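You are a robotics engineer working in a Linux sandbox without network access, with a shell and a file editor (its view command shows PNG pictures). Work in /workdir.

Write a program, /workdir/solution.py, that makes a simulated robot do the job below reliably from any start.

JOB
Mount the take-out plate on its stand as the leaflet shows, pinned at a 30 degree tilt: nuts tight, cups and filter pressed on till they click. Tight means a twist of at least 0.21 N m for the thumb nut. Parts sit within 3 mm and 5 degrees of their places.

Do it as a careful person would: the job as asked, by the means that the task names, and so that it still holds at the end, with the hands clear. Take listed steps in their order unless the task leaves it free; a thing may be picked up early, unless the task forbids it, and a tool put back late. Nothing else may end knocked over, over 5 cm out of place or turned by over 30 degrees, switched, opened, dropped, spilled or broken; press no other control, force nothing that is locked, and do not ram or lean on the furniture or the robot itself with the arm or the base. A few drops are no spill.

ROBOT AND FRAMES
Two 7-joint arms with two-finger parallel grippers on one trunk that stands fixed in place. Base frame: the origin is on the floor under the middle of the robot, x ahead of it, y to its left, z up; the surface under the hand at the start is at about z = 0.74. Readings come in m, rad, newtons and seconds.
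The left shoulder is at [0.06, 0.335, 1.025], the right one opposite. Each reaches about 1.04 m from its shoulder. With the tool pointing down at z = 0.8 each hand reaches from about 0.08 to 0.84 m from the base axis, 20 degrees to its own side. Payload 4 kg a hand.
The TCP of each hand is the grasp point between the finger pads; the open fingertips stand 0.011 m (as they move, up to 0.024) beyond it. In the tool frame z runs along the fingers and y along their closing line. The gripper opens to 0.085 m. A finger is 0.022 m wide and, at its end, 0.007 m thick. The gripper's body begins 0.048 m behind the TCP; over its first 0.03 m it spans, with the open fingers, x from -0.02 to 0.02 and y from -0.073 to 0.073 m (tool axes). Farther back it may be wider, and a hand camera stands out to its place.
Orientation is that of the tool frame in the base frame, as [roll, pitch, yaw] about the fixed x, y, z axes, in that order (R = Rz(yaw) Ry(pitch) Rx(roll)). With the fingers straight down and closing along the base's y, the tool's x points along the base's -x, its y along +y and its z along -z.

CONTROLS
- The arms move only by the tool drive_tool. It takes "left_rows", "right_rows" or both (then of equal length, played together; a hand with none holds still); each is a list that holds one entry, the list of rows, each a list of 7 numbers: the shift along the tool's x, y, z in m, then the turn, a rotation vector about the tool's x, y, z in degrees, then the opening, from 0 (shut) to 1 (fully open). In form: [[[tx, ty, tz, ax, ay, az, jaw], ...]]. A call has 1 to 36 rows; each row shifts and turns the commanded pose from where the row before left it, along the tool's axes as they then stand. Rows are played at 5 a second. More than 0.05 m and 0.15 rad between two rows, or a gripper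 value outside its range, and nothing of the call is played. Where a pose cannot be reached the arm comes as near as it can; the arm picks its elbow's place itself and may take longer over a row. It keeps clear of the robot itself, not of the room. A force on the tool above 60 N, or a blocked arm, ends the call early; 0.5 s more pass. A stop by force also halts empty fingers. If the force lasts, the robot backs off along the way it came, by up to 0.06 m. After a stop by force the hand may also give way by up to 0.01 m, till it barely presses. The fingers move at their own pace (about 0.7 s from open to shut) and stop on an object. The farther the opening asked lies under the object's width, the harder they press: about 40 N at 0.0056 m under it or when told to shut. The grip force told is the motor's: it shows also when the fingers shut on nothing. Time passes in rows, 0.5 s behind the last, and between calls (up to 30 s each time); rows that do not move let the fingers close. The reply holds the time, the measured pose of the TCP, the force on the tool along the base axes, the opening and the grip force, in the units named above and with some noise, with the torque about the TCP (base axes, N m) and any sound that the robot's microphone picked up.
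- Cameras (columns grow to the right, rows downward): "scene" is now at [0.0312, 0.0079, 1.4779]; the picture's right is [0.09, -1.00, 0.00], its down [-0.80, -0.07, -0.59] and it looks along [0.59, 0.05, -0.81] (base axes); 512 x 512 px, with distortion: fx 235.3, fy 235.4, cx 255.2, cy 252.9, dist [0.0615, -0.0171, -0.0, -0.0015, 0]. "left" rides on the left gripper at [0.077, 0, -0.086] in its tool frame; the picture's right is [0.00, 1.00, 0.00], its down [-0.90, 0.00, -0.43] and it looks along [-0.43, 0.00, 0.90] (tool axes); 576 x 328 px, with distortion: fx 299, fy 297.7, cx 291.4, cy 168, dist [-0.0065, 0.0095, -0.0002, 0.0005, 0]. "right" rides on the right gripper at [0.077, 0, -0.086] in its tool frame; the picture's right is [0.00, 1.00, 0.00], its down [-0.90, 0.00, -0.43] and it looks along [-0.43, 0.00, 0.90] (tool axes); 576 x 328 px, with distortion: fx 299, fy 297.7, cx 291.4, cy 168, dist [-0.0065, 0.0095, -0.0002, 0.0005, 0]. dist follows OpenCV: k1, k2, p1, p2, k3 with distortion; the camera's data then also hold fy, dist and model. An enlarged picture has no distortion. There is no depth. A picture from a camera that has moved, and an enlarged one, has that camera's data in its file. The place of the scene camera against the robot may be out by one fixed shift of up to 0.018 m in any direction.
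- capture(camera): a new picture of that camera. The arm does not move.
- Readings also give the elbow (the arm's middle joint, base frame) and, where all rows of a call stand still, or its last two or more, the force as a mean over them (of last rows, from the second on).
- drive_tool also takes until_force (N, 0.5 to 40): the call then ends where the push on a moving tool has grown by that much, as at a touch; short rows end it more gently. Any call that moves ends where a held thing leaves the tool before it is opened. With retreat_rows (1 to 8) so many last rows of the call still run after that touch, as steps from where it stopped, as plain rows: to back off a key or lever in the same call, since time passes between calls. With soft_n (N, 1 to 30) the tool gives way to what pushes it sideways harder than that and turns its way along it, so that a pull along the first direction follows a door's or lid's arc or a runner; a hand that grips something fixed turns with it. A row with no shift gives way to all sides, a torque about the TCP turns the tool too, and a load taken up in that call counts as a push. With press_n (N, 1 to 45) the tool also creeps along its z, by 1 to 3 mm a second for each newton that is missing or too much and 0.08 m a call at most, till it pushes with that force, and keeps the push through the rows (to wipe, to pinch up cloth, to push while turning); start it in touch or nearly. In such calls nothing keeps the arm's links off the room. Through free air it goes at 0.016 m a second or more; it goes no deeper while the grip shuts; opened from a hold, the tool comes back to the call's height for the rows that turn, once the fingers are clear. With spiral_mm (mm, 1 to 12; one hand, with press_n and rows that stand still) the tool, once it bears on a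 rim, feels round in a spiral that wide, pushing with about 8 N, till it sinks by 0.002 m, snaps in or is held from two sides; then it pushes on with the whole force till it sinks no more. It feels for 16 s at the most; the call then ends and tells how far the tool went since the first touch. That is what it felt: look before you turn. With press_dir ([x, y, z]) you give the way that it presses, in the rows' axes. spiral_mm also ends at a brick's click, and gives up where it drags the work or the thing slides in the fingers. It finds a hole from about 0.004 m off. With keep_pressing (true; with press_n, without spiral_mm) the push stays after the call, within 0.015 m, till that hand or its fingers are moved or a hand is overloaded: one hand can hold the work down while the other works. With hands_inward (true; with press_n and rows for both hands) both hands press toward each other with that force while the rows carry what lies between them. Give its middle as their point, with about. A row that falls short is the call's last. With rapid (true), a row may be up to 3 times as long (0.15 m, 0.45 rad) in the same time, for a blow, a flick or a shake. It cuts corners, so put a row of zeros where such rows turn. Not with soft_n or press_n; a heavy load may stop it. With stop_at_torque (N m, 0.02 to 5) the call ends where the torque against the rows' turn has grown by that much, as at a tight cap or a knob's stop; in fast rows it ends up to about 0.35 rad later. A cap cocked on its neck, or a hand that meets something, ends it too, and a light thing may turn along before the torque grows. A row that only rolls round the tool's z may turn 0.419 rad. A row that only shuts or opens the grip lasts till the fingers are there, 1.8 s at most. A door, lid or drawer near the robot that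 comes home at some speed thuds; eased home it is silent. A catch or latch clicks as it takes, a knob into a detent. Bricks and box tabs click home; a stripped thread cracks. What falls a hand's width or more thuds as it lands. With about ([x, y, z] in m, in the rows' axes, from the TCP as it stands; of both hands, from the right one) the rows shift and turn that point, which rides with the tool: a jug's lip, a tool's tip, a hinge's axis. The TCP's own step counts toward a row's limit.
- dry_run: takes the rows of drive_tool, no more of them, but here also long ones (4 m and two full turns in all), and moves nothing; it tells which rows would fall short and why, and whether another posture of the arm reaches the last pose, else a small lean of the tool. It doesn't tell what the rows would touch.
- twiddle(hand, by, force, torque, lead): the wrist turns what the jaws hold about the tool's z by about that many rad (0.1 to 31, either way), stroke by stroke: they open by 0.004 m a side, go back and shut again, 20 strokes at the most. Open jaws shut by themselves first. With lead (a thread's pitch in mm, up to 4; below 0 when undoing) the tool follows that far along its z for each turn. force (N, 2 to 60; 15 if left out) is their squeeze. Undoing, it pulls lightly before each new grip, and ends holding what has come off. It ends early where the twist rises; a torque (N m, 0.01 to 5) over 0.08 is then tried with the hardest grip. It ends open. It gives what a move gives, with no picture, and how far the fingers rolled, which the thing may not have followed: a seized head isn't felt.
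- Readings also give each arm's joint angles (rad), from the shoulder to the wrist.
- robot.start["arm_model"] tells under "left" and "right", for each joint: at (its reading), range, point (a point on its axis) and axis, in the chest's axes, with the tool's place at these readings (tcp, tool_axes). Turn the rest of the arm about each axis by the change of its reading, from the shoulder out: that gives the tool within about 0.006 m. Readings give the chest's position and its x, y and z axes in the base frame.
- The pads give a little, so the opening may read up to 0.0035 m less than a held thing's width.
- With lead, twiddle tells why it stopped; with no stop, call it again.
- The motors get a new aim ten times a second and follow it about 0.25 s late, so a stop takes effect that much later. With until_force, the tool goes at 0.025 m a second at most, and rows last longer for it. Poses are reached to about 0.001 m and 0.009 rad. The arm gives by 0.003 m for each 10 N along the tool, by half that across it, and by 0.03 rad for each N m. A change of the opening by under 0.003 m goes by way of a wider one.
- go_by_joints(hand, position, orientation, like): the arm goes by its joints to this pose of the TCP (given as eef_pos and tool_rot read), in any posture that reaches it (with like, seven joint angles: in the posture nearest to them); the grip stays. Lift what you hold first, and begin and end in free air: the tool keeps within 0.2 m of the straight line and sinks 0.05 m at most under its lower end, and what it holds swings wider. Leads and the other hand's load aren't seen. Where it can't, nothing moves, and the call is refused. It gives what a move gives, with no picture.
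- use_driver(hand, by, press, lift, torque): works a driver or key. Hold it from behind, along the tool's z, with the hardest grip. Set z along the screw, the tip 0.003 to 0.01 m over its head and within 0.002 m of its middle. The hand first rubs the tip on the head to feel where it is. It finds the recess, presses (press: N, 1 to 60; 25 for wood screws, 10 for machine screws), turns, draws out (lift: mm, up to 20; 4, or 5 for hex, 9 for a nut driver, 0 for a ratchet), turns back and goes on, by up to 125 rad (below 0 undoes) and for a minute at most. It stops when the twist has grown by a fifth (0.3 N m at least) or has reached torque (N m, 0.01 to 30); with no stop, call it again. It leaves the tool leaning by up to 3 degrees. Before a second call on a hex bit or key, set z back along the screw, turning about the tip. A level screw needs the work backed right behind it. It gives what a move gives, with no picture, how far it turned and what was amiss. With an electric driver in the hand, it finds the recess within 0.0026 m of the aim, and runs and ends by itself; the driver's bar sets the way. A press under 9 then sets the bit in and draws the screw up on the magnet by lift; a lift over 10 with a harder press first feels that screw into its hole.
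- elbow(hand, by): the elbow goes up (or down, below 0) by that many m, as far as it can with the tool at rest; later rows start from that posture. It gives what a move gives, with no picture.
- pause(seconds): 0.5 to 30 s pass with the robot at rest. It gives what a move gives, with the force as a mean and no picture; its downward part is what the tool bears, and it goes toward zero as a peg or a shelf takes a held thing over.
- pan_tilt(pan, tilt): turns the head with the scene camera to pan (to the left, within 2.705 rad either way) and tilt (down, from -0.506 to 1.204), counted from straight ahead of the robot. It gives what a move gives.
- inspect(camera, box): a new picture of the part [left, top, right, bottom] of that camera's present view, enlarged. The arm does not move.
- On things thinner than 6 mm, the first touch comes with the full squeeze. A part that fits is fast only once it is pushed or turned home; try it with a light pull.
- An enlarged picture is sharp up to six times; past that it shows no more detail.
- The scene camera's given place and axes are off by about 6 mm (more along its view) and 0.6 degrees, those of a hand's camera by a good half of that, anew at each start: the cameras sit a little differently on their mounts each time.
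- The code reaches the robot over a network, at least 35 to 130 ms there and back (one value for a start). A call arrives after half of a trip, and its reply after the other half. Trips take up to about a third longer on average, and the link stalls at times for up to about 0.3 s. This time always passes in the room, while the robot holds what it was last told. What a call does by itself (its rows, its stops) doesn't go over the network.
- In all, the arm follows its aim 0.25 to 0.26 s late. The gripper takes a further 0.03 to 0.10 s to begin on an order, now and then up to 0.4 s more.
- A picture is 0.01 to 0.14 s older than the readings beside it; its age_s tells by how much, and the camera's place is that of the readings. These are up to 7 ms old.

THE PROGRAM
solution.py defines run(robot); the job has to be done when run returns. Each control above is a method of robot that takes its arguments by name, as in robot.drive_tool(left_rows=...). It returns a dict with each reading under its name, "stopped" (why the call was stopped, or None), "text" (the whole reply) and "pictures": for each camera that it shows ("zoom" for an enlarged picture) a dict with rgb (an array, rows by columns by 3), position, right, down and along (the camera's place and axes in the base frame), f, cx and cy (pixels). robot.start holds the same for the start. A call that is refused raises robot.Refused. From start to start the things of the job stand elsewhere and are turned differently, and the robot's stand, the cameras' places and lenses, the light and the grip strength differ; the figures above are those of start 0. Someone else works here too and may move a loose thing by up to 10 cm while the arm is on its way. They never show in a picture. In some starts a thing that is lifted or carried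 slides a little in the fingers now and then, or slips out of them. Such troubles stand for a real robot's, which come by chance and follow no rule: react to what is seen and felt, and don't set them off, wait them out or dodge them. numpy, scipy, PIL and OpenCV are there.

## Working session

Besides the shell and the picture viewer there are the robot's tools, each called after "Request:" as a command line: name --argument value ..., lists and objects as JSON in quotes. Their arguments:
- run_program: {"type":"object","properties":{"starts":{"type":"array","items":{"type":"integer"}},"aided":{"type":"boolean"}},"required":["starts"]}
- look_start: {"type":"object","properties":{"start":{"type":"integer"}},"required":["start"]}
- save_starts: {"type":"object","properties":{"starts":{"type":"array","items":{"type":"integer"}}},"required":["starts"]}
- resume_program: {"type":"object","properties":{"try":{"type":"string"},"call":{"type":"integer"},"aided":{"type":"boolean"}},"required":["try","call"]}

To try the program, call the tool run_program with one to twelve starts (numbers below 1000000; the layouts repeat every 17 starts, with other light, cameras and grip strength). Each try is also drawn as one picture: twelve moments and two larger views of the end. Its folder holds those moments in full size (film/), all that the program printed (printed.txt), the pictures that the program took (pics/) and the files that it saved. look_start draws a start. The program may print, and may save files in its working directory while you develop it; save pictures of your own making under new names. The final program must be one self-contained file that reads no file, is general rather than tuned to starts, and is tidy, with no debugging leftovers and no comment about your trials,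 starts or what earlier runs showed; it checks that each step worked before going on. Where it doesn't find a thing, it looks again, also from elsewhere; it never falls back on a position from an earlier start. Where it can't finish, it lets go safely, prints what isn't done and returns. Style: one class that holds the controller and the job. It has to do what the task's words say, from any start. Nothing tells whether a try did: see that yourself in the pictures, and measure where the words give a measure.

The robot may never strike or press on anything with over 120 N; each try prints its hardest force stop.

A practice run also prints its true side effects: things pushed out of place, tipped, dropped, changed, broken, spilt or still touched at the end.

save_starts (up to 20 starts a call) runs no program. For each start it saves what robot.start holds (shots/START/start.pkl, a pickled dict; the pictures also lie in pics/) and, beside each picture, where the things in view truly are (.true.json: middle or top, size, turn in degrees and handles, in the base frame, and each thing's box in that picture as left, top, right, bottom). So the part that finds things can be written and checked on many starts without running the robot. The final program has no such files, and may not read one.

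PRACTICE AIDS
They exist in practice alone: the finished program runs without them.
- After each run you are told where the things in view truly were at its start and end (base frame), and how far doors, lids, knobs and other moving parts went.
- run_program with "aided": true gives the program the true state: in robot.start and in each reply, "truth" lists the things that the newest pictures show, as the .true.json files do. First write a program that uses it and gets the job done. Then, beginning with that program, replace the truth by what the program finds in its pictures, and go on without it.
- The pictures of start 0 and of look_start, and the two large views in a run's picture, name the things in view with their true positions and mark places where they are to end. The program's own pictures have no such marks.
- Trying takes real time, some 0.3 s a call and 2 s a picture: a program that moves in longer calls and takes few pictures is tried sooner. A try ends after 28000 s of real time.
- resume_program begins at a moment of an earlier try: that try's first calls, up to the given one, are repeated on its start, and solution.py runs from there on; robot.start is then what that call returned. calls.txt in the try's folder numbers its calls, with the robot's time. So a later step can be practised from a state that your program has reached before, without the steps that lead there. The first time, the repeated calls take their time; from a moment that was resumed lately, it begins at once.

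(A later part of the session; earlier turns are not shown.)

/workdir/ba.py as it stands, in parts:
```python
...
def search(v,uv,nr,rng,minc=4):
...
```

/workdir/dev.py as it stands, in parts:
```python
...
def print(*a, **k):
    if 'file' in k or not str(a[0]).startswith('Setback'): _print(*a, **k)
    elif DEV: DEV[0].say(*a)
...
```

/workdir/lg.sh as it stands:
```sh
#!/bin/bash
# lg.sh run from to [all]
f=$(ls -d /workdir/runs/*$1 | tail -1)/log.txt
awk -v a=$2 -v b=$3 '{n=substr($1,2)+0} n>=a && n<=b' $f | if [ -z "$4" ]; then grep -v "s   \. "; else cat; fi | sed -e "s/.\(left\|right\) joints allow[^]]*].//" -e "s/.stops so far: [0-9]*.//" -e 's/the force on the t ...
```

Request:
run_program --starts '[107,109,114,119,120,121,122,125,127,129,133,135]' --aided true

```text
start 107: the program ran to its end; ended at 1208 s after 429 calls; force stops 0; side effects: none; picture: runs/028_start107/film.png
truly, at the start (base frame, m): take-out plate middle [0.16, 0.605, 0.763], turned -21.0 degrees; locating dowel middle [0.712, 0.356, 0.757], turned 8.0 degrees; locating dowel middle [0.477, 0.295, 0.757], turned 136.0 degrees; index pin middle [0.658, 0.286, 0.75], turned -91.0 degrees; bellows cup middle [0.256, 0.69, 0.753], turned 143.0 degrees; bellows cup middle [0.248, 0.858, 0.753], turned 30.0 degrees; bellows cup middle [0.308, 0.635, 0.753], turned -170.0 degrees; bellows cup middle [0.335, 0.738, 0.763], turned 92.0 degrees; bellows cup middle [0.361, 0.555, 0.753], turned -71.0 degrees; bellows cup middle [0.526, 0.711, 0.753], turned 172.0 degrees; thumb nut middle [0.693, 0.206, 0.748], turned 26.0 degrees; thumb nut middle [0.918, 0.232, 0.748], turned 151.0 degrees; vacuum filter middle [0.744, 0.098, 0.754], turned -161.0 degrees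; tilt cradle middle [0.529, 0.461, 0.833], turned to -0.0 degrees (shut 0.0, open 60.0); cup board middle [0.343, 0.725, 0.749], turned -45.0 degrees
truly, at the end (base frame, m): take-out plate middle [0.527, 0.457, 0.841], turned -45.0 degrees; locating dowel middle [0.581, 0.407, 0.837], turned -134.0 degrees; index pin middle [0.616, 0.306, 0.807], turned -170.0 degrees; bellows cup middle [0.471, 0.546, 0.871], turned 72.0 degrees; bellows cup middle [0.616, 0.4, 0.871], turned -88.0 degrees; bellows cup middle [0.428, 0.503, 0.836], turned 130.0 degrees; bellows cup middle [0.449, 0.524, 0.853], turned 99.0 degrees; bellows cup middle [0.574, 0.357, 0.836], turned -165.0 degrees; bellows cup middle [0.595, 0.379, 0.853], turned 69.0 degrees; thumb nut middle [0.496, 0.485, 0.846], turned -49.0 degrees; thumb nut middle [0.556, 0.426, 0.846], turned 36.0 degrees; vacuum filter middle [0.522, 0.451, 0.854], turned 83.0 degrees; plate rest middle [0.168, 0.622, 0.746], turned -35.0 degrees; cup board middle [0.343, 0.725, 0.749], turned -45.0 degrees
truly, parts that move: tilt cradle turns from 0 (shut) to 60 (open) degrees: -0 at the start, -0 to 30.1 on the way, 30 at the end
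The plate is mounted.

start 109: the program ran to its end; ended at 1276 s after 437 calls; force stops 0; side effects: none; picture: runs/028_start109/film.png
truly, at the start (base frame, m): take-out plate middle [0.475, 0.448, 0.763], turned -98.0 degrees; locating dowel middle [0.618, -0.146, 0.757], turned 175.0 degrees; locating dowel middle [0.806, -0.238, 0.757], turned 119.0 degrees; index pin middle [0.464, -0.097, 0.75], turned -160.0 degrees; bellows cup middle [0.634, 0.565, 0.753], turned -130.0 degrees; bellows cup middle [0.838, 0.464, 0.753], turned -60.0 degrees; bellows cup middle [0.592, 0.402, 0.763], turned 152.0 degrees; bellows cup middle [0.758, 0.44, 0.75], turned 73.0 degrees; bellows cup middle [0.629, 0.364, 0.763], turned 43.0 degrees; bellows cup middle [0.744, 0.349, 0.753], turned -56.0 degrees; thumb nut middle [0.558, -0.097, 0.748], turned 144.0 degrees; thumb nut middle [0.574, -0.241, 0.748], turned -3.0 degrees; vacuum filter middle [0.573, -0.312, 0.754], turned 4.0 degrees; plate rest middle [0.475, 0.448, 0.746], turned -98.0 degrees; cup board middle [0.638, 0.393, 0.749], turned -83.0 degrees; tilt cradle middle [0.6, 0.102, 0.833], turned to -0.0 degrees (shut 0.0, open 60.0)
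truly, at the end (base frame, m): take-out plate middle [0.596, 0.099, 0.841], turned 90.0 degrees; locating dowel middle [0.598, 0.173, 0.837], turned 127.0 degrees; locating dowel middle [0.598, 0.027, 0.837], turned 61.0 degrees; index pin middle [0.552, -0.069, 0.807], turned 8.0 degrees; bellows cup middle [0.619, 0.202, 0.871], turned -86.0 degrees; bellows cup middle [0.619, -0.003, 0.871], turned 123.0 degrees; bellows cup middle [0.558, 0.202, 0.836], turned 78.0 degrees; bellows cup middle [0.589, -0.004, 0.853], turned 123.0 degrees; bellows cup middle [0.589, 0.202, 0.853], turned -164.0 degrees; bellows cup middle [0.558, -0.004, 0.836], turned -98.0 degrees; thumb nut middle [0.594, 0.142, 0.846], turned -92.0 degrees; thumb nut middle [0.594, 0.058, 0.846], turned 72.0 degrees; vacuum filter middle [0.588, 0.099, 0.854], turned 67.0 degrees
truly, parts that move: tilt cradle turns from 0 (shut) to 60 (open) degrees: -0 at the start, -0 to 30.1 on the way, 29.9 at the end
The plate is mounted.

start 114: the program ran to its end; ended at 1490 s after 529 calls; force stops 0; side effects: none; picture: runs/028_start114/film.png
truly, at the start (base frame, m): take-out plate middle [0.389, 0.317, 0.763], turned -101.0 degrees; locating dowel middle [0.7, -0.33, 0.757], turned 3.0 degrees; locating dowel middle [0.648, -0.019, 0.757], turned 23.0 degrees; index pin middle [0.427, -0.184, 0.75], turned -146.0 degrees; bellows cup middle [0.488, 0.374, 0.75], turned -83.0 degrees; bellows cup middle [0.573, 0.509, 0.75], turned 167.0 degrees; bellows cup middle [0.564, 0.355, 0.763], turned 159.0 degrees; bellows cup middle [0.705, 0.322, 0.753], turned -117.0 degrees; bellows cup middle [0.576, 0.287, 0.763], turned 13.0 degrees; bellows cup middle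 [0.709, 0.25, 0.753], turned -46.0 degrees; thumb nut middle [0.601, -0.15, 0.748], turned -108.0 degrees; thumb nut middle [0.499, -0.443, 0.748], turned 178.0 degrees; vacuum filter middle [0.465, -0.349, 0.754], turned -55.0 degrees; tilt cradle middle [0.55, 0.052, 0.833], turned to -0.0 degrees (shut 0.0, open 60.0); plate rest middle [0.405, 0.297, 0.746], turned -91.0 degrees; cup board middle [0.573, 0.364, 0.749], turned -79.0 degrees
truly, at the end (base frame, m): take-out plate middle [0.546, 0.05, 0.841], turned 90.0 degrees; locating dowel middle [0.548, -0.023, 0.837], turned -143.0 degrees; index pin middle [0.502, -0.119, 0.807], turned 145.0 degrees; bellows cup middle [0.539, 0.153, 0.853], turned 96.0 degrees; bellows cup middle [0.569, -0.053, 0.871], turned 153.0 degrees; bellows cup middle [0.569, 0.153, 0.871], turned -170.0 degrees; bellows cup middle [0.508, -0.053, 0.836], turned -132.0 degrees; bellows cup middle [0.508, 0.153, 0.836], turned -38.0 degrees; bellows cup middle [0.539, -0.053, 0.854], turned -121.0 degrees; thumb nut middle [0.544, 0.092, 0.846], turned -68.0 degrees; thumb nut middle [0.544, 0.008, 0.846], turned -94.0 degrees; vacuum filter middle [0.538, 0.05, 0.854], turned 20.0 degrees
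truly, parts that move: tilt cradle turns from 0 (shut) to 60 (open) degrees: -0 at the start, -0 to 30.1 on the way, 30 at the end
The plate is mounted.

start 119: the program ran to its end; ended at 1329 s after 450 calls; force stops 0; side effects: none; picture: runs/028_start119/film.png
truly, at the start (base frame, m): take-out plate middle [0.491, 0.375, 0.763], turned 102.0 degrees; locating dowel middle [0.438, -0.393, 0.757], turned 22.0 degrees; locating dowel middle [0.72, -0.21, 0.757], turned -126.0 degrees; index pin middle [0.507, -0.297, 0.75], turned 154.0 degrees; bellows cup middle [0.623, 0.387, 0.763], turned -90.0 degrees; bellows cup middle [0.734, 0.405, 0.75], turned 96.0 degrees; bellows cup middle [0.656, 0.307, 0.763], turned 101.0 degrees; bellows cup middle [0.808, 0.242, 0.753], turned 85.0 degrees; bellows cup middle [0.602, 0.225, 0.75], turned 9.0 degrees; bellows cup middle [0.693, 0.19, 0.753], turned 159.0 degrees; thumb nut middle [0.614, -0.265, 0.748], turned 172.0 degrees; thumb nut middle [0.726, -0.449, 0.748], turned -11.0 degrees; vacuum filter middle [0.541, -0.427, 0.754], turned -139.0 degrees; tilt cradle middle [0.6, 0.002, 0.833], turned to -0.0 degrees (shut 0.0, open 60.0); dowel holder middle [0.66, -0.35, 0.752], turned -90.0 degrees; plate rest middle [0.504, 0.343, 0.746], turned -90.0 degrees
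truly, at the end (base frame, m): take-out plate middle [0.596, 0.0, 0.841], turned 90.0 degrees; locating dowel middle [0.598, -0.073, 0.837], turned -10.0 degrees; index pin middle [0.552, -0.169, 0.807], turned 8.0 degrees; bellows cup middle [0.589, 0.102, 0.853], turned -179.0 degrees; bellows cup middle [0.619, 0.103, 0.871], turned -55.0 degrees; bellows cup middle [0.558, 0.103, 0.836], turned -8.0 degrees; bellows cup middle [0.619, -0.103, 0.871], turned -39.0 degrees; bellows cup middle [0.558, -0.103, 0.836], turned 56.0 degrees; bellows cup middle [0.589, -0.103, 0.853], turned 85.0 degrees; thumb nut middle [0.594, 0.042, 0.846], turned -126.0 degrees; thumb nut middle [0.594, -0.042, 0.846], turned 62.0 degrees; vacuum filter middle [0.588, 0.0, 0.854], turned -52.0 degrees
truly, parts that move: tilt cradle turns from 0 (shut) to 60 (open) degrees: -0 at the start, -0 to 30.1 on the way, 30 at the end
The plate is mounted.

start 120: the program ran to its end; ended at 1138 s after 395 calls; force stops 0; side effects: none; picture: runs/028_start120/film.png
truly, at the start (base frame, m): take-out plate middle [0.393, 0.389, 0.762], turned 91.0 degrees; locating dowel middle [0.678, -0.211, 0.757], turned -74.0 degrees; locating dowel middle [0.538, -0.253, 0.757], turned 62.0 degrees; index pin middle [0.435, -0.26, 0.75], turned -174.0 degrees; bellows cup middle [0.61, 0.477, 0.753], turned 99.0 degrees; bellows cup middle [0.673, 0.427, 0.753], turned 40.0 degrees; bellows cup middle [0.52, 0.375, 0.753], turned -139.0 degrees; bellows cup middle [0.689, 0.354, 0.753], turned 176.0 degrees; bellows cup middle [0.517, 0.284, 0.753], turned 125.0 degrees; bellows cup middle [0.635, 0.26, 0.763], turned -90.0 degrees; thumb nut middle [0.482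, -0.392, 0.748], turned -78.0 degrees; thumb nut middle [0.597, -0.477, 0.748], turned 10.0 degrees; vacuum filter middle [0.447, -0.445, 0.754], turned -91.0 degrees; plate rest middle [0.435, 0.33, 0.746], turned -90.0 degrees; cup board middle [0.605, 0.32, 0.749], turned -90.0 degrees; tilt cradle middle [0.55, 0.002, 0.833], turned to -0.0 degrees (shut 0.0, open 60.0)
truly, at the end (base frame, m): take-out plate middle [0.546, 0.0, 0.841], turned 90.0 degrees; locating dowel middle [0.548, -0.073, 0.837], turned 104.0 degrees; index pin middle [0.502, -0.169, 0.807], turned 144.0 degrees; bellows cup middle [0.569, 0.103, 0.871], turned 113.0 degrees; bellows cup middle [0.508, -0.103, 0.836], turned -66.0 degrees; bellows cup middle [0.539, 0.103, 0.853], turned 127.0 degrees; bellows cup middle [0.539, -0.103, 0.853], turned 85.0 degrees; bellows cup middle [0.508, 0.103, 0.836], turned 24.0 degrees; bellows cup middle [0.569, -0.103, 0.871], turned -137.0 degrees; thumb nut middle [0.544, 0.042, 0.846], turned -6.0 degrees; thumb nut middle [0.544, -0.042, 0.846], turned 83.0 degrees; vacuum filter middle [0.538, 0.0, 0.854], turned -1.0 degrees
truly, parts that move: tilt cradle turns from 0 (shut) to 60 (open) degrees: -0 at the start, -0 to 30.2 on the way, 30 at the end
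The plate is mounted.

start 121: the program ran to its end; ended at 1266 s after 405 calls; force stops 1, the hardest at 60 N; side effects: none; picture: runs/028_start121/film.png
truly, at the start (base frame, m): take-out plate middle [0.607, -0.17, 0.763], turned -134.0 degrees; locating dowel middle [0.128, -0.828, 0.757], turned 57.0 degrees; locating dowel middle [0.29, -0.888, 0.757], turned -179.0 degrees; index pin middle [0.319, -0.603, 0.75], turned 145.0 degrees; bellows cup middle [0.783, -0.13, 0.753], turned 14.0 degrees; bellows cup middle [0.797, -0.285, 0.763], turned 154.0 degrees; bellows cup middle [0.699, -0.428, 0.753], turned 52.0 degrees; bellows cup middle [0.664, -0.454, 0.753], turned -15.0 degrees; bellows cup middle [0.726, -0.393, 0.763], turned 36.0 degrees; thumb nut middle [0.385, -0.743, 0.748], turned 145.0 degrees; thumb nut middle [0.205, -0.821, 0.748], turned -90.0 degrees; vacuum filter middle [0.149, -0.603, 0.754], turned -122.0 degrees; plate rest middle [0.607, -0.17, 0.746], turned -134.0 degrees; dowel holder middle [0.29, -0.785, 0.752], turned -135.0 degrees
truly, at the end (base frame, m): take-out plate middle [0.492, -0.493, 0.841], turned -135.0 degrees; index pin middle [0.341, -0.581, 0.807], turned 107.0 degrees; bellows cup middle [0.783, -0.13, 0.753], turned 14.0 degrees; bellows cup middle [0.797, -0.285, 0.763], turned 154.0 degrees; bellows cup middle [0.699, -0.428, 0.753], turned 52.0 degrees; bellows cup middle [0.823, -0.499, 0.753], turned 87.0 degrees; bellows cup middle [0.664, -0.454, 0.753], turned -15.0 degrees; bellows cup middle [0.726, -0.393, 0.763], turned 36.0 degrees; thumb nut middle [0.52, -0.461, 0.846], turned -128.0 degrees; thumb nut middle [0.461, -0.52, 0.846], turned 63.0 degrees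; vacuum filter middle [0.149, -0.603, 0.754], turned -122.0 degrees; dowel holder middle [0.29, -0.785, 0.752], turned -135.0 degrees
truly, parts that move: tilt cradle turns from 0 (shut) to 60 (open) degrees: -0 at the start, -0 to 30.2 on the way, 29.7 at the end
The job is not done: no loose thumb nut is to be seen. Parts not fitted: right thumb nut, left dowel, right dowel, filter, middle left cup, front left cup, rear left cup, middle right cup, front right cup, rear right cup.

start 122: the program ran to its end; ended at 1195 s after 411 calls; force stops 0; side effects: none; picture: runs/028_start122/film.png
truly, at the start (base frame, m): take-out plate middle [0.38, 0.374, 0.763], turned -100.0 degrees; locating dowel middle [0.493, -0.359, 0.757], turned 63.0 degrees; locating dowel middle [0.607, -0.209, 0.757], turned -7.0 degrees; index pin middle [0.338, -0.241, 0.75], turned -157.0 degrees; bellows cup middle [0.479, 0.405, 0.753], turned -20.0 degrees; bellows cup middle [0.567, 0.432, 0.753], turned -91.0 degrees; bellows cup middle [0.53, 0.301, 0.763], turned 8.0 degrees; bellows cup middle [0.679, 0.328, 0.753], turned -169.0 degrees; bellows cup middle [0.432, 0.207, 0.753], turned 90.0 degrees; bellows cup middle [0.732, 0.272, 0.753], turned 52.0 degrees; thumb nut middle [0.504, -0.243, 0.748], turned -177.0 degrees; thumb nut middle [0.404, -0.443, 0.748], turned 21.0 degrees; vacuum filter middle [0.319, -0.412, 0.754], turned -132.0 degrees; tilt cradle middle [0.5, 0.002, 0.833], turned to -0.0 degrees (shut 0.0, open 60.0); dowel holder middle [0.56, -0.35, 0.752], turned -90.0 degrees; plate rest middle [0.38, 0.374, 0.746], turned -100.0 degrees
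truly, at the end (base frame, m): take-out plate middle [0.496, 0.0, 0.841], turned -90.0 degrees; locating dowel middle [0.498, -0.073, 0.837], turned -86.0 degrees; index pin middle [0.452, -0.169, 0.807], turned 7.0 degrees; bellows cup middle [0.489, 0.103, 0.853], turned -137.0 degrees; bellows cup middle [0.458, 0.103, 0.836], turned 178.0 degrees; bellows cup middle [0.519, 0.103, 0.871], turned 41.0 degrees; bellows cup middle [0.458, -0.103, 0.836], turned 75.0 degrees; bellows cup middle [0.489, -0.103, 0.853], turned 81.0 degrees; bellows cup middle [0.519, -0.103, 0.871], turned -70.0 degrees; thumb nut middle [0.494, 0.042, 0.846], turned -118.0 degrees; thumb nut middle [0.494, -0.042, 0.846], turned 116.0 degrees; vacuum filter middle [0.488, 0.0, 0.854], turned -60.0 degrees
truly, parts that move: tilt cradle turns from 0 (shut) to 60 (open) degrees: -0 at the start, -0 to 30.1 on the way, 30 at the end
The plate is mounted.

start 125: the program ran to its end; ended at 1198 s after 427 calls; force stops 0; side effects: none; picture: runs/028_start125/film.png
truly, at the start (base frame, m): take-out plate middle [0.38, 0.34, 0.763], turned -87.0 degrees; locating dowel middle [0.387, -0.218, 0.757], turned 124.0 degrees; locating dowel middle [0.658, -0.24, 0.757], turned 23.0 degrees; index pin middle [0.512, -0.24, 0.75], turned 171.0 degrees; bellows cup middle [0.496, 0.373, 0.763], turned 29.0 degrees; bellows cup middle [0.536, 0.445, 0.753], turned 129.0 degrees; bellows cup middle [0.523, 0.308, 0.763], turned -89.0 degrees; bellows cup middle [0.676, 0.37, 0.753], turned -161.0 degrees; bellows cup middle [0.524, 0.248, 0.763], turned -89.0 degrees; bellows cup middle [0.648, 0.316, 0.753], turned 45.0 degrees; thumb nut middle [0.567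, -0.205, 0.748], turned 21.0 degrees; thumb nut middle [0.49, -0.358, 0.748], turned -118.0 degrees; vacuum filter middle [0.351, -0.376, 0.754], turned 161.0 degrees; tilt cradle middle [0.5, 0.002, 0.833], turned to -0.0 degrees (shut 0.0, open 60.0); cup board middle [0.553, 0.309, 0.749], turned -89.0 degrees; dowel holder middle [0.56, -0.35, 0.752], turned -90.0 degrees
truly, at the end (base frame, m): take-out plate middle [0.496, 0.0, 0.841], turned -90.0 degrees; locating dowel middle [0.498, 0.073, 0.837], turned 135.0 degrees; locating dowel middle [0.498, -0.073, 0.837], turned -155.0 degrees; index pin middle [0.452, -0.169, 0.807], turned 146.0 degrees; bellows cup middle [0.489, 0.103, 0.853], turned -63.0 degrees; bellows cup middle [0.519, -0.103, 0.871], turned 57.0 degrees; bellows cup middle [0.458, 0.103, 0.836], turned -179.0 degrees; bellows cup middle [0.458, -0.103, 0.836], turned -24.0 degrees; bellows cup middle [0.519, 0.103, 0.871], turned -99.0 degrees; bellows cup middle [0.489, -0.103, 0.853], turned 45.0 degrees; thumb nut middle [0.494, 0.042, 0.846], turned 81.0 degrees; thumb nut middle [0.494, -0.042, 0.846], turned -35.0 degrees; vacuum filter middle [0.488, 0.0, 0.854], turned -135.0 degrees
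truly, parts that move: tilt cradle turns from 0 (shut) to 60 (open) degrees: -0 at the start, -0 to 30.2 on the way, 30 at the end
The plate is mounted.

start 127: the program ran to its end; ended at 1274 s after 445 calls; force stops 0; side effects: none; picture: runs/028_start127/film.png
truly, at the start (base frame, m): take-out plate middle [0.283, 0.351, 0.763], turned -86.0 degrees; locating dowel middle [0.238, -0.045, 0.757], turned -80.0 degrees; locating dowel middle [0.353, -0.423, 0.757], turned -130.0 degrees; index pin middle [0.261, -0.228, 0.75], turned 177.0 degrees; bellows cup middle [0.421, 0.452, 0.753], turned -180.0 degrees; bellows cup middle [0.558, 0.36, 0.753], turned -122.0 degrees; bellows cup middle [0.37, 0.284, 0.753], turned 74.0 degrees; bellows cup middle [0.5, 0.316, 0.763], turned 37.0 degrees; bellows cup middle [0.411, 0.273, 0.763], turned -172.0 degrees; bellows cup middle [0.571, 0.205, 0.753], turned 41.0 degrees; thumb nut middle [0.335, -0.231, 0.748], turned 9.0 degrees; thumb nut middle [0.393, -0.347, 0.748], turned -118.0 degrees; vacuum filter middle [0.383, -0.225, 0.754], turned 95.0 degrees; tilt cradle middle [0.4, 0.002, 0.833], turned to -0.0 degrees (shut 0.0, open 60.0); cup board middle [0.455, 0.32, 0.749], turned -90.0 degrees; leaflet middle [0.724, -0.072, 0.873], turned -101.0 degrees
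truly, at the end (base frame, m): take-out plate middle [0.396, 0.001, 0.841], turned -90.0 degrees; locating dowel middle [0.398, 0.074, 0.837], turned -168.0 degrees; locating dowel middle [0.398, -0.073, 0.837], turned 14.0 degrees; index pin middle [0.352, -0.169, 0.807], turned 7.0 degrees; bellows cup middle [0.419, -0.102, 0.871], turned 94.0 degrees; bellows cup middle [0.358, 0.104, 0.836], turned 156.0 degrees; bellows cup middle [0.389, -0.102, 0.853], turned 51.0 degrees; bellows cup middle [0.419, 0.103, 0.871], turned -49.0 degrees; bellows cup middle [0.359, -0.102, 0.836], turned 123.0 degrees; bellows cup middle [0.389, 0.103, 0.854], turned 92.0 degrees; thumb nut middle [0.394, -0.042, 0.846], turned -83.0 degrees; thumb nut middle [0.394, 0.042, 0.846], turned -116.0 degrees; vacuum filter middle [0.388, 0.001, 0.854], turned -23.0 degrees
truly, parts that move: tilt cradle turns from 0 (shut) to 60 (open) degrees: -0 at the start, -0 to 30.1 on the way, 30 at the end
The plate is mounted.

start 129: the program ran to its end; ended at 1175 s after 405 calls; force stops 0; side effects: none; picture: runs/028_start129/film.png
truly, at the start (base frame, m): take-out plate middle [0.501, 0.368, 0.763], turned -83.0 degrees; locating dowel middle [0.601, -0.417, 0.757], turned -148.0 degrees; locating dowel middle [0.712, -0.174, 0.757], turned -123.0 degrees; index pin middle [0.598, -0.237, 0.75], turned -141.0 degrees; bellows cup middle [0.622, 0.409, 0.763], turned -72.0 degrees; bellows cup middle [0.691, 0.482, 0.75], turned -146.0 degrees; bellows cup middle [0.634, 0.365, 0.763], turned 42.0 degrees; bellows cup middle [0.802, 0.276, 0.753], turned -58.0 degrees; bellows cup middle [0.718, 0.128, 0.753], turned -129.0 degrees; bellows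 cup middle [0.709, 0.045, 0.753], turned 131.0 degrees; thumb nut middle [0.535, -0.218, 0.748], turned 11.0 degrees; thumb nut middle [0.667, -0.214, 0.748], turned -151.0 degrees; vacuum filter middle [0.519, -0.345, 0.754], turned -1.0 degrees; tilt cradle middle [0.6, 0.002, 0.833], turned to -0.0 degrees (shut 0.0, open 60.0); plate rest middle [0.475, 0.343, 0.746], turned -81.0 degrees; cup board middle [0.669, 0.361, 0.749], turned -72.0 degrees
truly, at the end (base frame, m): take-out plate middle [0.596, 0.001, 0.841], turned -90.0 degrees; locating dowel middle [0.598, -0.073, 0.837], turned -116.0 degrees; index pin middle [0.552, -0.169, 0.807], turned 148.0 degrees; bellows cup middle [0.558, 0.104, 0.836], turned 149.0 degrees; bellows cup middle [0.619, -0.102, 0.871], turned -26.0 degrees; bellows cup middle [0.619, 0.104, 0.871], turned -95.0 degrees; bellows cup middle [0.589, -0.102, 0.853], turned -131.0 degrees; bellows cup middle [0.558, -0.102, 0.836], turned -139.0 degrees; bellows cup middle [0.589, 0.104, 0.853], turned 158.0 degrees; thumb nut middle [0.594, -0.042, 0.846], turned 67.0 degrees; thumb nut middle [0.594, 0.042, 0.846], turned -106.0 degrees; vacuum filter middle [0.588, 0.001, 0.854], turned 63.0 degrees
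truly, parts that move: tilt cradle turns from 0 (shut) to 60 (open) degrees: -0 at the start, -0 to 30.1 on the way, 29.9 at the end
The plate is mounted.

start 133: the program ran to its end; ended at 1208 s after 436 calls; force stops 0; side effects: none; picture: runs/028_start133/film.png
truly, at the start (base frame, m): take-out plate middle [0.231, 0.601, 0.763], turned -39.0 degrees; locating dowel middle [0.455, 0.363, 0.757], turned -155.0 degrees; bellows cup middle [0.319, 0.831, 0.753], turned 124.0 degrees; bellows cup middle [0.339, 0.621, 0.753], turned 140.0 degrees; bellows cup middle [0.436, 0.828, 0.753], turned -27.0 degrees; bellows cup middle [0.572, 0.576, 0.753], turned -145.0 degrees; bellows cup middle [0.506, 0.653, 0.753], turned 51.0 degrees; thumb nut middle [0.798, 0.102, 0.748], turned 163.0 degrees; thumb nut middle [1.003, 0.203, 0.748], turned 21.0 degrees; vacuum filter middle [0.905, 0.093, 0.754], turned -69.0 degrees; tilt cradle middle [0.565, 0.426, 0.833], turned to -0.0 degrees (shut 0.0, open 60.0); cup board middle [0.378, 0.689, 0.749], turned -45.0 degrees; plate rest middle [0.231, 0.601, 0.746], turned -39.0 degrees; leaflet middle [0.696, 0.697, 0.873], turned -36.0 degrees
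truly, at the end (base frame, m): take-out plate middle [0.563, 0.421, 0.841], turned 135.0 degrees; locating dowel middle [0.616, 0.371, 0.837], turned -73.0 degrees; index pin middle [0.651, 0.271, 0.807], turned 52.0 degrees; bellows cup middle [0.485, 0.489, 0.853], turned -71.0 degrees; bellows cup middle [0.63, 0.343, 0.853], turned -14.0 degrees; bellows cup middle [0.463, 0.468, 0.836], turned 125.0 degrees; bellows cup middle [0.506, 0.511, 0.871], turned -132.0 degrees; bellows cup middle [0.609, 0.322, 0.836], turned 179.0 degrees; bellows cup middle [0.652, 0.365, 0.871], turned -64.0 degrees; thumb nut middle [0.532, 0.45, 0.846], turned -174.0 degrees; thumb nut middle [0.591, 0.39, 0.846], turned -99.0 degrees; vacuum filter middle [0.557, 0.416, 0.854], turned 128.0 degrees; plate rest middle [0.231, 0.601, 0.746], turned -39.0 degrees; cup board middle [0.378, 0.689, 0.749], turned -45.0 degrees
truly, parts that move: tilt cradle turns from 0 (shut) to 60 (open) degrees: -0 at the start, -0 to 30.2 on the way, 30 at the end
The plate is mounted.

start 135: the program ran to its end; ended at 1244 s after 439 calls; force stops 0; side effects: none; picture: runs/028_start135/film.png
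truly, at the start (base frame, m): take-out plate middle [0.457, 0.283, 0.763], turned -92.0 degrees; locating dowel middle [0.576, -0.299, 0.757], turned -2.0 degrees; locating dowel middle [0.646, -0.254, 0.757], turned -153.0 degrees; index pin middle [0.53, -0.211, 0.75], turned 151.0 degrees; bellows cup middle [0.693, 0.445, 0.753], turned -61.0 degrees; bellows cup middle [0.88, 0.382, 0.753], turned -119.0 degrees; bellows cup middle [0.586, 0.269, 0.763], turned -77.0 degrees; bellows cup middle [0.588, 0.342, 0.763], turned 18.0 degrees; bellows cup middle [0.599, 0.21, 0.763], turned -77.0 degrees; bellows cup middle [0.707, 0.223, 0.75], turned 111.0 degrees; thumb nut middle [0.568, -0.373, 0.748], turned -180.0 degrees; thumb nut middle [0.6, -0.423, 0.748], turned -117.0 degrees; vacuum filter middle [0.487, -0.417, 0.754], turned 49.0 degrees; plate rest middle [0.457, 0.283, 0.746], turned -92.0 degrees; cup board middle [0.615, 0.276, 0.749], turned -77.0 degrees; tilt cradle middle [0.6, 0.002, 0.833], turned to -0.0 degrees (shut 0.0, open 60.0)
truly, at the end (base frame, m): take-out plate middle [0.596, 0.0, 0.841], turned -90.0 degrees; locating dowel middle [0.598, -0.073, 0.837], turned -100.0 degrees; index pin middle [0.552, -0.169, 0.807], turned 7.0 degrees; bellows cup middle [0.558, -0.103, 0.836], turned -77.0 degrees; bellows cup middle [0.619, -0.103, 0.871], turned 95.0 degrees; bellows cup middle [0.558, 0.103, 0.836], turned -165.0 degrees; bellows cup middle [0.588, 0.103, 0.853], turned -88.0 degrees; bellows cup middle [0.619, 0.102, 0.871], turned -168.0 degrees; bellows cup middle [0.589, -0.103, 0.853], turned -57.0 degrees; thumb nut middle [0.594, 0.042, 0.846], turned -117.0 degrees; thumb nut middle [0.594, -0.042, 0.846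], turned -49.0 degrees; vacuum filter middle [0.588, 0.0, 0.854], turned 134.0 degrees
truly, parts that move: tilt cradle turns from 0 (shut) to 60 (open) degrees: -0 at the start, -0 to 30.1 on the way, 30 at the end
The plate is mounted.
```

```bash
cd /workdir; ./an.sh 028 | uniq -f 3 | grep -v " again \| hold \| END " | cut -c1-200
```

```text
== 028_start107 The plate is mounted.
  #429 1208s FINAL 30.0 pin 0.7/93 pla 0.7/30 nut 0.3/30 nut 0.8/30 dow 146.5/30 dow 0.8/30 fil 1.2/30 cup 1.5/30 cup 0.8/30 cup 0.7/30 cup 0.9/30 cup 1.2/30 cup 1.2/30
== 028_start109 The plate is mounted.
  #437 1276s FINAL 29.9 pin 0.8/93 pla 1.1/30 nut 0.3/30 nut 0.3/30 dow 0.8/30 dow 0.8/30 fil 1.4/30 cup 1.2/30 cup 1.4/29 cup 1.2/29 cup 1.2/30 cup 1.4/30 cup 0.6/27
== 028_start114 The plate is mounted.
  #133 459s ! drive_tool the thumb nut slipped out of the fingers S [-51. -493.2 90.1]
  #134 459s LOST [(array([-72. , -547.2, 8.]), 180)]
  #150 503s Setback: the fingers did not close on the part.
  #324 1073s Setback: the middle left cup did not go home.
  #326 1082s ! drive_tool the cup slipped out of the fingers S [-114.4 -134.6 101.4]
  #327 1082s LOST [(array([-132.2, -90.1, 10.]), 90), (array([23.8, 458.6, 10.]), 90), (array([14.6, 304.6, 23.]), 0), (array([155.5, 271.4, 13.]), 0), (array([26.4, 236.6, 23.]), 0), (array([159.4, 1
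  #529 1490s FINAL 30.0 pin 0.8/93 pla 0.5/30 nut 0.3/30 nut 0.3/30 dow 1.3/30 dow 0.8/30 fil 1.0/30 cup 0.7/30 cup 0.9/30 cup 0.6/30 cup 0.5/28 cup 0.9/28 cup 0.6/30
== 028_start119 The plate is mounted.
  #450 1329s FINAL 30.0 pin 0.8/93 pla 0.5/30 nut 0.3/30 nut 0.3/30 dow 0.8/30 dow 0.8/30 fil 1.0/30 cup 1.2/30 cup 0.9/29 cup 0.6/29 cup 0.7/30 cup 0.9/30 cup 0.6/30
== 028_start120 The plate is mounted.
  #395 1138s FINAL 30.0 pin 0.8/93 pla 0.5/30 nut 0.3/30 nut 0.3/30 dow 0.8/30 dow 0.8/30 fil 1.0/30 cup 0.7/30 cup 0.9/30 cup 0.6/30 cup 0.7/30 cup 0.9/30 cup 0.6/30
== 028_start121 : right thumb nut, left dowel, right dowel, filter, middle left cup, front left cup, rear left cup, middle right cup, front right cup, rear right cup.
  #39 101s Setback: the cradle stands at 24 degrees.
  #43 107s Setback: the cradle's tilt cannot be made out.
  #166 733s ! drive_tool the thumb nut slipped out of the fingers S [-32.2 -25.4 117.2]
  #167 733s LOST []
  #170 737s Setback: the arm did not arrive (stopped (right hand): the held thing left the tool; the commanded pose is now the measured one).
  #198 803s Setback: no loose thumb nut is to be seen.
  #405 1265s FINAL 29.7 pin 0.7/92 pla 0.7/30 nut 0.3/30 nut 0.3/30 unseen unseen fil 371.2/0 cup 149.8/0 cup 162.1/0 cup 145.1/0 cup 289.2/0 cup 295.8/0 cup 286.8/0
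== 028_start122 The plate is mounted.
  #411 1195s FINAL 30.0 pin 0.8/93 pla 0.5/30 nut 0.3/30 nut 0.3/30 dow 0.8/30 dow 0.8/30 fil 1.0/30 cup 0.7/30 cup 0.9/31 cup 0.6/30 cup 0.7/30 cup 0.9/28 cup 0.6/30
== 028_start125 The plate is mounted.
  #335 1026s Setback: the cup is no longer where it was.
  #427 1198s FINAL 30.0 pin 0.8/93 pla 0.5/30 nut 0.3/30 nut 0.3/30 dow 0.8/30 dow 0.8/30 fil 1.0/30 cup 0.7/30 cup 0.9/30 cup 0.6/31 cup 0.7/30 cup 0.9/29 cup 0.6/30
== 028_start127 The plate is mounted.
  #227 847s ! drive_tool the filter slipped out of the fingers S [-68.1 1.5 99.7]
  #228 847s LOST [(array([-117.1, -118.1, 11.]), 90)]
  #445 1274s FINAL 30.0 pin 0.8/93 pla 1.1/30 nut 0.3/30 nut 0.3/30 dow 1.3/30 dow 0.8/30 fil 1.4/30 cup 0.5/29 cup 1.4/27 cup 0.6/28 cup 1.2/30 cup 1.0/27 cup 1.2/29
== 028_start129 The plate is mounted.
  #405 1175s FINAL 29.9 pin 0.8/93 pla 1.1/30 nut 0.3/30 nut 0.3/30 dow 0.8/30 dow 0.8/30 fil 1.4/30 cup 1.2/30 cup 1.4/30 cup 1.2/30 cup 1.2/30 cup 1.4/30 cup 1.2/29
== 028_start133 The plate is mounted.
  #436 1208s FINAL 30.0 pin 1.4/93 pla 0.7/30 nut 0.8/30 nut 0.3/30 dow 0.8/30 dow 0.9/30 fil 1.2/30 cup 0.9/30 cup 1.2/30 cup 1.1/30 cup 1.5/30 cup 0.8/30 cup 0.7/28
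== 028_start135 The plate is mounted.
  #338 1072s ! drive_tool the cup slipped out of the fingers S [-117.2 -83.2 106.7]
  #339 1072s LOST [(array([93. , 444.7, 13.]), 0), (array([280. , 381.6, 13.]), 0), (array([-174.1, -73.3, 10.]), 90)]
  #439 1244s FINAL 30.0 pin 0.8/93 pla 0.5/30 nut 0.3/30 nut 0.3/30 dow 0.8/30 dow 0.8/30 fil 1.0/30 cup 1.4/30 cup 0.9/28 cup 1.2/28 cup 0.7/30 cup 0.9/28 cup 0.6/29
```

```bash
cd /workdir && grep -n "STEP 9" runs/028_start121/log.txt; ./lg.sh 028_start121 108 150 all
```

```text
140:#139 492s STEP 9 mount ['right thumb nut'] real 372 cpu 17
#108 254s . drive r [487.1 -488.3 851.5] F [-0.3 0.8 -4.2] gap 54.2 {'press_n': 12, 'spiral_mm': 4} ['the right tool went since the first touch: [-0.0008, -0.0013, -0.0002]', 'stopped in row
#108 254s in [-1.3 -0.7 1.5 -0.1 1.8 0.1] 
#109 255s . drive r [486.7 -488.7 851.6] F [0.4 -0.4 -0.1] gap 60.8 
#110 257s . drive r [463.4 -466.2 908.] F [-1. 0.5 0.3] gap 60.8 
#111 257s seated plate S [-3. -0.9 98.9] tilt 30.3 score 0.64 moved [-0.6 -1.1 -2.1 -0.9 -0.3 -0.4] err [-0.1 -0.7 -2.1] truetilt 30 priorerr [0.2 0.3 0.1] ((0.86), (2.6))
#111 257s STEP 8 mount ['left thumb nut'] real 175 cpu 14
#112 260s . go_by r [444.5 -644.8 961.1] F [-0.4 0. -0.4] gap 60.8 
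#113 262s . go_by r [396.3 -748.9 858.8] F [0.2 0.7 -0.1] gap 60.8 
#114 263s . drive r [396.5 -748.8 858.8] F [0.2 0. 0.6] gap 85.4 
#117 272s . go_by r [373.2 -744. 859.2] F [1. -0.1 -0.3] gap 85.4 
#119 272s examine thumb nut S [98.5 -252.2 8.5] tilt 0.1 score 1.05 err [0.2 0.2 0.5] truetilt 0 
#119 272s plan right final [2.3 inf] lean 0 part in tool [0. 0. 30.9]
#120 275s . drive r [373.2 -744.1 859.2] F [0.3 0. 0.5] gap 38.4 
#121 276s . go_by r [385. -742.9 830.4] F [0.2 -0.5 0.7] gap 38.4 
#122 276s again thumb nut S [98.8 -252.4 8.5] tilt 0.1 score 1.11 moved [0. -0.4 0. -0. 0. -0.] err [0.2 -0.2 0.5] truetilt 0 priorerr [0.2 0.2 0.5] 
#123 278s . drive r [385. -743.2 799.7] F [0.5 0. 0.4] gap 38.4 
#124 280s . drive r [384.3 -742.6 770.] F [-0.3 0. -0.1] gap 38.4 {'until_force': 6} 
#125 281s . drive r [384.3 -742.7 770.3] F [1. 0.1 -0.4] gap 28.0 
#126 283s . drive r [384.8 -743.1 829.3] F [-0.5 -1.5 -0.8] gap 28.0 
#127 290s . drive r [492.7 -433.7 915.1] F [-0.4 0.6 -0.3] gap 28.0 
#128 290s hold thumb nut S [-34.9 42.4 155.8] tilt 29.8 score 0.62 moved [-0. -0. 0. -0. -0. -0.] err [-0.5 -0.3 0.1] truetilt 30 priorerr [-0.5 -0.3 0.1] 
#129 292s . drive r [503.7 -444.1 886.6] F [0.2 -0.3 -0.1] gap 28.0 {'until_force': 5} 
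#130 295s . drive r [509.9 -451.3 872.] F [-0.7 -0.8 0.2] gap 28.0 {'until_force': 5} ['stopped in row 10: FORCE
#130 295s in [-0.1 -0.2 -7.9 -0. -0.2 -0.] 
#131 330s . twidd r [510. -451. 870.3] F [-0.2 -0.4 -0.1] gap 42.0 ['fingers rolled: 6.999', 'strokes: 4']
#132 331s . drive r [510. -451. 870.3] F [-0.2 -0.3 0.3] gap 42.0 
#133 393s . twidd r [510.9 -451.7 868.5] F [-0.1 -0.5 0.3] gap 41.6 ['fingers rolled: 14.486', 'strokes: 6']
#134 394s . drive r [510.8 -451.8 868.5] F [-0.6 0.5 0.4] gap 41.6 
#135 454s . twidd r [511.7 -452.6 866.8] F [-0.1 0.3 -0.1] gap 41.1 ['fingers rolled: 12.741', 'strokes: 5']
#136 455s . drive r [511.8 -452.9 866.9] F [-0.6 0.4 0.3] gap 41.5 
#137 490s . twidd r [511.7 -452.2 866.2] F [0.1 0.5 -1.3] gap 41.5 ['fingers rolled: 3.386', 'strokes: 4', 'stopped: the twist at the wrist rose to the torque asked for']
#138 492s . drive r [491.2 -430.8 916.4] F [0.6 0.5 0.4] gap 41.5 
#139 492s seated thumb nut S [-5.7 42.3 105.6] tilt 30.9 score 0.68 moved [0.4 0. -0.5 -1.5 -0.9 -0.] err [0.6 -0.3 -0.4] truetilt 30 priorerr [0.1 -0.1 -0.2] ((0.89), (1.1))
#139 492s STEP 9 mount ['right thumb nut'] real 372 cpu 17
#140 495s . go_by r [413. -663.9 951.4] F [-0.7 -1.1 0.1] gap 41.5 
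#141 499s . go_by r [195.8 -823.3 858.9] F [0. -0.2 0.8] gap 41.5 
#142 500s . drive r [195.6 -823.3 859.3] F [-0.3 0.4 -0.4] gap 85.0 
#145 508s . go_by r [217.3 -821.8 859.1] F [0.2 -0.1 -1.3] gap 85.0 
#147 508s examine thumb nut S [26.9 -434.7 8.5] tilt 0.1 score 1.14 err [0.2 0.4 0.5] truetilt 0 
#147 508s plan right final [3. inf] lean 0 part in tool [0. 0. 30.9]
#148 510s . drive r [217.2 -821.8 859.] F [0.1 0.6 -0.7] gap 37.7 
#149 512s . go_by r [205.2 -819.9 830.8] F [-0.5 -0.1 0.5] gap 37.7 
#150 512s again thumb nut S [26.8 -434.5 8.5] tilt 0.1 score 1.13 moved [-0.1 -0.2 -0. 0. 0. 0.] err [0.3 0.6 0.5] truetilt 0 priorerr [0.2 0.4 0.5] 
```

```bash
cd /workdir && ./lg.sh 028_start121 156 171 all; echo; ./lg.sh 028_start121 26 60 all; ./lg.sh 028_start121 102 108 all;  grep -h "FORCE\|above" runs/028_start121/log.txt | head -3
```

```text
#156 525s hold thumb nut S [-35.5 -42.4 155.1] tilt 30.0 score 0.60 moved [0. 0. -0. 0. -0. -0.] err [0.4 -0. -0.3] truetilt 30 priorerr [0.4 -0. -0.3] 
#157 528s . drive r [443.5 -503.8 884.5] F [-0.6 1. 0.1] gap 27.7 {'until_force': 5} 
#158 530s . drive r [450.1 -509.8 870.5] F [-0.3 -0.8 -0.7] gap 27.7 {'until_force': 5} ['stopped in row 11: FORCE
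#158 530s in [0.1 0.3 -7.4 -0.1 0. -0.1] 
#159 554s . twidd r [450.6 -510.3 869.6] F [1. 0.5 -0.9] gap 41.8 ['fingers rolled: 6.999', 'strokes: 3']
#160 554s . drive r [450.6 -510.3 869.6] F [0.1 0.3 -0.3] gap 41.8 
#161 627s . twidd r [452.4 -511.5 867.9] F [0.4 0.2 0.4] gap 41.8 ['fingers rolled: 16.232', 'strokes: 6']
#162 628s . drive r [451.7 -510.9 867.4] F [-0.2 -0.5 0.2] gap 41.8 
#163 693s . twidd r [451.9 -511.6 867.8] F [0.5 0.2 0.3] gap 41.8 ['fingers rolled: 7.487', 'strokes: 8']
#164 694s . drive r [451.2 -511.2 867.7] F [-0.3 -0.9 0.3] gap 41.8 
#165 731s . twidd r [456. -489.3 857.8] F [0.1 -0.7 0.1] gap 0.0 ['fingers rolled: 6.248', 'strokes: 3', 'stopped: the grip shut on nothing']
#166 733s ! drive_tool the thumb nut slipped out of the fingers S [-32.2 -25.4 117.2] [0.2 0.4 0.6 2.3 -0.2 0. -1.2] [] [] None
#166 733s Setback: the thumb nut slipped out of the fingers.
#167 733s LOST []
#168 734s . drive r [454.3 -496.9 860.5] F [7.9 23.7 -5.9] gap 23.9 
#169 735s . drive r [453.6 -488.9 862.3] F [0.5 9. -3.3] gap 7.4 ['stopped in row 2: the force on the tool passed its limit at 60 N (the readings are from after the']
#170 737s . go_by r [457.3 -494.9 881.] F [-0.8 0.7 1.4] gap 5.1 ['stopped: the held thing left the tool
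#170 737s Setback: the arm did not arrive (stopped: the held thing left the tool
#171 739s . go_by r [443.1 -569.2 955.3] F [1.1 0. -0.1] gap 5.1 

#26 74s . go_by l [190. 670. 1140.] F [-0.2 -0.1 0.7] gap 85.1 
#27 75s . drive r [189.7 -670. 1139.6] F [-0.1 0.7 -0.5] gap 45.2 
#28 78s . go_by r [616.4 -449.9 992.4] F [0.4 -0.4 0.3] gap 45.2 
#29 80s . drive r [622.2 -432.2 963.7] F [0.1 0.5 -0.1] gap 45.2 
#30 82s . drive r [627.6 -411.2 934.1] F [0.2 0.8 0.4] gap 45.2 {'until_force': 6} 
#31 83s . drive r [627.5 -411.4 934.2] F [0.3 0.2 -0.1] gap 23.9 
#32 87s . drive r [589.1 -373.1 938.1] F [1.7 1.4 0.] gap 23.9 {'until_force': 25} ['heard: click']
#33 88s . drive r [588.3 -374. 938.4] F [0.1 -0.6 0.4] gap 29.7 
#34 90s . drive r [556.2 -389.3 996.9] F [0.2 0. 0.5] gap 29.7 
#35 93s . go_by r [550.1 -354.8 1049.1] F [0.5 0.3 1.3] gap 29.7 
#36 94s . drive r [549.2 -355.6 1048.9] F [0.7 0.5 0.5] gap 85.3 
#38 101s . go_by r [605.3 -316.7 1048.7] F [-0.5 0.2 0.3] gap 85.3 
#39 101s tilt {'tilt': (23.89), 'share': (0.25)} [30.2]
#39 101s Setback: the cradle stands at 24 degrees.
#40 103s . go_by r [613.8 -325.5 1050.] F [0.1 -0.5 0.1] gap 85.3 
#42 107s . go_by r [589.4 -417.4 1051.1] F [0.1 -0.2 0.5] gap 85.3 
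#43 107s tilt {'tilt': (30.38), 'share': (0.25)} [30.2]
#43 107s Setback: the cradle's tilt cannot be made out.
#44 109s . go_by r [589.2 -417.1 1050.4] F [-0.4 0.1 -0.6] gap 85.3 
#46 116s . go_by r [569. -341.5 1050.] F [0.4 0.2 -0.1] gap 85.3 
#47 116s tilt {'tilt': (30.31), 'share': (0.27)} [30.2]
#48 118s . drive r [569. -341.6 1049.9] F [0.3 0. 0.2] gap 45.2 
#49 128s . go_by r [586.4 -353.4 1009.5] F [0.8 -0.3 0.6] gap 45.2 
#50 129s . drive r [592.5 -360.2 975.2] F [-0.7 -0.9 -0.3] gap 45.2 
#51 132s . drive r [597.5 -365. 941.3] F [-0.3 -0.9 -0.3] gap 45.2 {'until_force': 6} 
#52 133s . drive r [597.6 -364.9 941.7] F [0.2 -0.6 0.1] gap 23.0 
#53 136s . drive r [597.7 -365. 941.6] F [0.9 -0.4 0.1] gap 23.0 {'until_force': 25} 
#54 137s . drive r [597.6 -365. 940.5] F [-0.9 -0.1 -0.7] gap 28.6 
#55 139s . drive r [587.9 -354. 1010.5] F [0.9 -0.4 -0.7] gap 28.6 
#56 143s . go_by r [580.4 -429.7 1037.1] F [0.6 0.1 -0.2] gap 28.6 
#57 144s . drive r [580.4 -429.7 1037.3] F [-0.7 0.1 -0.5] gap 84.8 
#59 150s . go_by r [542.5 -395.5 1041.2] F [0.4 0.7 0.6] gap 84.8 
#60 150s tilt {'tilt': (30.21), 'share': (0.45)} [30.1]
#60 150s STEP 5 mount ['index pin'] real 96 cpu 9
#102 233s . drive r [606.7 -169.1 771.5] F [0.4 0.5 -0.7] gap 54.2 
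#103 235s . drive r [606.8 -169.1 830.8] F [0.4 -0.9 -4.2] gap 54.2 
#104 241s . drive r [465.3 -465.6 905.9] F [-0.2 -0.4 -4.2] gap 54.2 
#105 241s hold plate S [-34.8 -1.1 153.8] tilt 30.0 score 0.56 moved [0.1 1. -4.7 1.4 -0. 0.] err [-1.4 -0.2 1.3] truetilt 30 priorerr [-0.6 -0.1 -3.4] 
#106 243s . drive r [475.7 -476.3 881.2] F [-0.5 0.8 -4.1] gap 54.2 {'until_force': 5} 
#107 245s . drive r [480.2 -478.9 871.4] F [-0.9 0. -3.6] gap 54.2 {'until_force': 5} ['stopped in row 8: FORCE
#107 245s in [1. -0.7 -21.4 0. -0.1 -0.] 
#108 254s . drive r [487.1 -488.3 851.5] F [-0.3 0.8 -4.2] gap 54.2 {'press_n': 12, 'spiral_mm': 4} ['the right tool went since the first touch: [-0.0008, -0.0013, -0.0002]', 'stopped in row
#108 254s in [-1.3 -0.7 1.5 -0.1 1.8 0.1] 
```

```bash
cd /workdir && ./lg.sh 028_start114 318 327 all; echo; ./lg.sh 028_start127 222 228 all; python - <<'E'
import glob,re
import numpy as np
out=[]
for f in sorted(glob.glob('/workdir/runs/02*/log.txt')+glob.glob('/workdir/runs/01[789]*/log.txt')):
    rolled=0;p0=None;last=None
    for l in open(f):
        m=re.search(r' \. (\w+) \w \[([^\]]*)\]',l)
        if ' in [' in l: z=float(l.split('[')[1].split()[2])
        if not m: continue
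        p=np.array(m[2].split(),float)
        if m[1]=='twidd':
            if rolled==0: p0=last
            rolled+=float(re.search(r"rolled: ([-\d.]+)",l)[1])
            if 'torque asked' in l:
                out.append((round(rolled,1),round(float(np.linalg.norm(p-p0)),1),z)); rolled=0
        last=p
print(len(out)); print(sorted(out)[:14], sorted(out)[-5:]); print(np.percentile([o[1] for o in out],[0,5,50,95,100]))
E
```

```text
#318 1052s . drive r [434.8 367. 827.6] F [-0.2 0.4 0.] gap 20.2 
#319 1058s . drive r [515.3 144.7 924.6] F [-0.1 0.9 0.2] gap 20.2 
#320 1058s hold cup S [-40.6 104.5 159.9] tilt 19.0 score 0.49 moved [-5.4 -0. 0.8 0. 14.2 0.] err [4. 0.1 1.5] truetilt 29 priorerr [2.6 0.2 -0.] 
#321 1060s . drive r [528.2 145.7 897.5] F [0.6 -0.1 -0.1] gap 20.2 {'until_force': 5} 
#322 1063s . drive r [531.5 145.8 890.9] F [-1. 0.2 0.6] gap 20.2 {'until_force': 5} ['stopped in row 8: FORCE
#322 1063s in [10.3 -0.5 -8.6 -0.1 0. -0.1] 
#323 1070s . drive r [530.3 149.9 881.7] F [-0.2 0.2 1.2] gap 19.9 {'press_n': 12, 'spiral_mm': 4} ['the right tool went since the first touch: [-0.0014, 0.0041, -0.009]', 'stopped in row 8:
#323 1070s in [9.9 0.2 1.5 -0.1 -0.1 -0.3] 
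#324 1073s . drive r [532. 149.9 880.] F [-11. -8.2 14.3] gap 20.4 {'press_n': 20} 
#324 1073s in [7.8 0.6 2.8 0.1 0.3 -0.3] 
#324 1073s Setback: the middle left cup did not go home.
#325 1075s . drive r [510.7 150.4 919.7] F [0.8 0.1 -0.7] gap 20.0 
#326 1082s ! drive_tool the cup slipped out of the fingers S [-114.4 -134.6 101.4] [-0.2 0.9 -0.7 1.7 -0.2 0.8 2.2] [] [] None
#326 1082s Setback: the cup slipped out of the fingers.
#327 1082s LOST [(array([-132.2, -90.1, 10.]), 90), (array([23.8, 458.6, 10.]), 90), (array([14.6, 304.6, 23.]), 0), (array([155.5, 271.4, 13.]), 0), (array([26.4, 236.6, 23.]), 0), (array([

#222 835s again filter S [-16.9 -224.9 14.] tilt 0.1 score 1.26 moved [0.1 -0.2 -0. -0. -0. -0.] err [0.3 0.3 0.] truetilt 0 priorerr [0.1 0.1 0.] 
#223 836s . drive r [382.6 -224.8 802.1] F [0.3 0.4 0.7] gap 31.9 
#224 838s . drive r [383. -224.9 772.1] F [0.4 0.2 -1.2] gap 31.9 {'until_force': 6} 
#225 839s . drive r [384.1 -224.8 772.6] F [0.4 0. 0.1] gap 21.5 
#226 841s . drive r [383. -224.7 831.5] F [-0.9 -0.1 -0.4] gap 21.5 
#227 847s ! drive_tool the filter slipped out of the fingers S [-68.1 1.5 99.7] [1.1 0.5 -0.1 2.1 1. 0.6 -1.3] [] [] None
#227 847s Setback: the filter slipped out of the fingers.
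#228 847s LOST [(array([-117.1, -118.1, 11.]), 90)]
92
[(37.2, 6.8, -6.1), (37.4, 5.8, -7.7), (37.4, 5.9, -7.5), (37.4, 6.0, -7.4), (37.4, 6.3, -7.8), (37.5, 5.8, -7.4), (37.6, 4.1, -7.6), (37.6, 4.8, -7.4), (37.6, 5.0, -7.6), (37.6, 5.8, -7.9), (37.6, 6.1, -7.9), (37.6, 6.5, -7.1), (37.6, 6.8, -8.0), (37.6, 6.9, -7.9)] [(49.5, 4.5, -7.8), (55.8, 6.7, -7.7), (60.4, 7.4, -7.9), (64.6, 3.8, -7.6), (132.2, 5.4, -8.0)]
[3.8   4.455 6.1   7.6   8.8  ]
```

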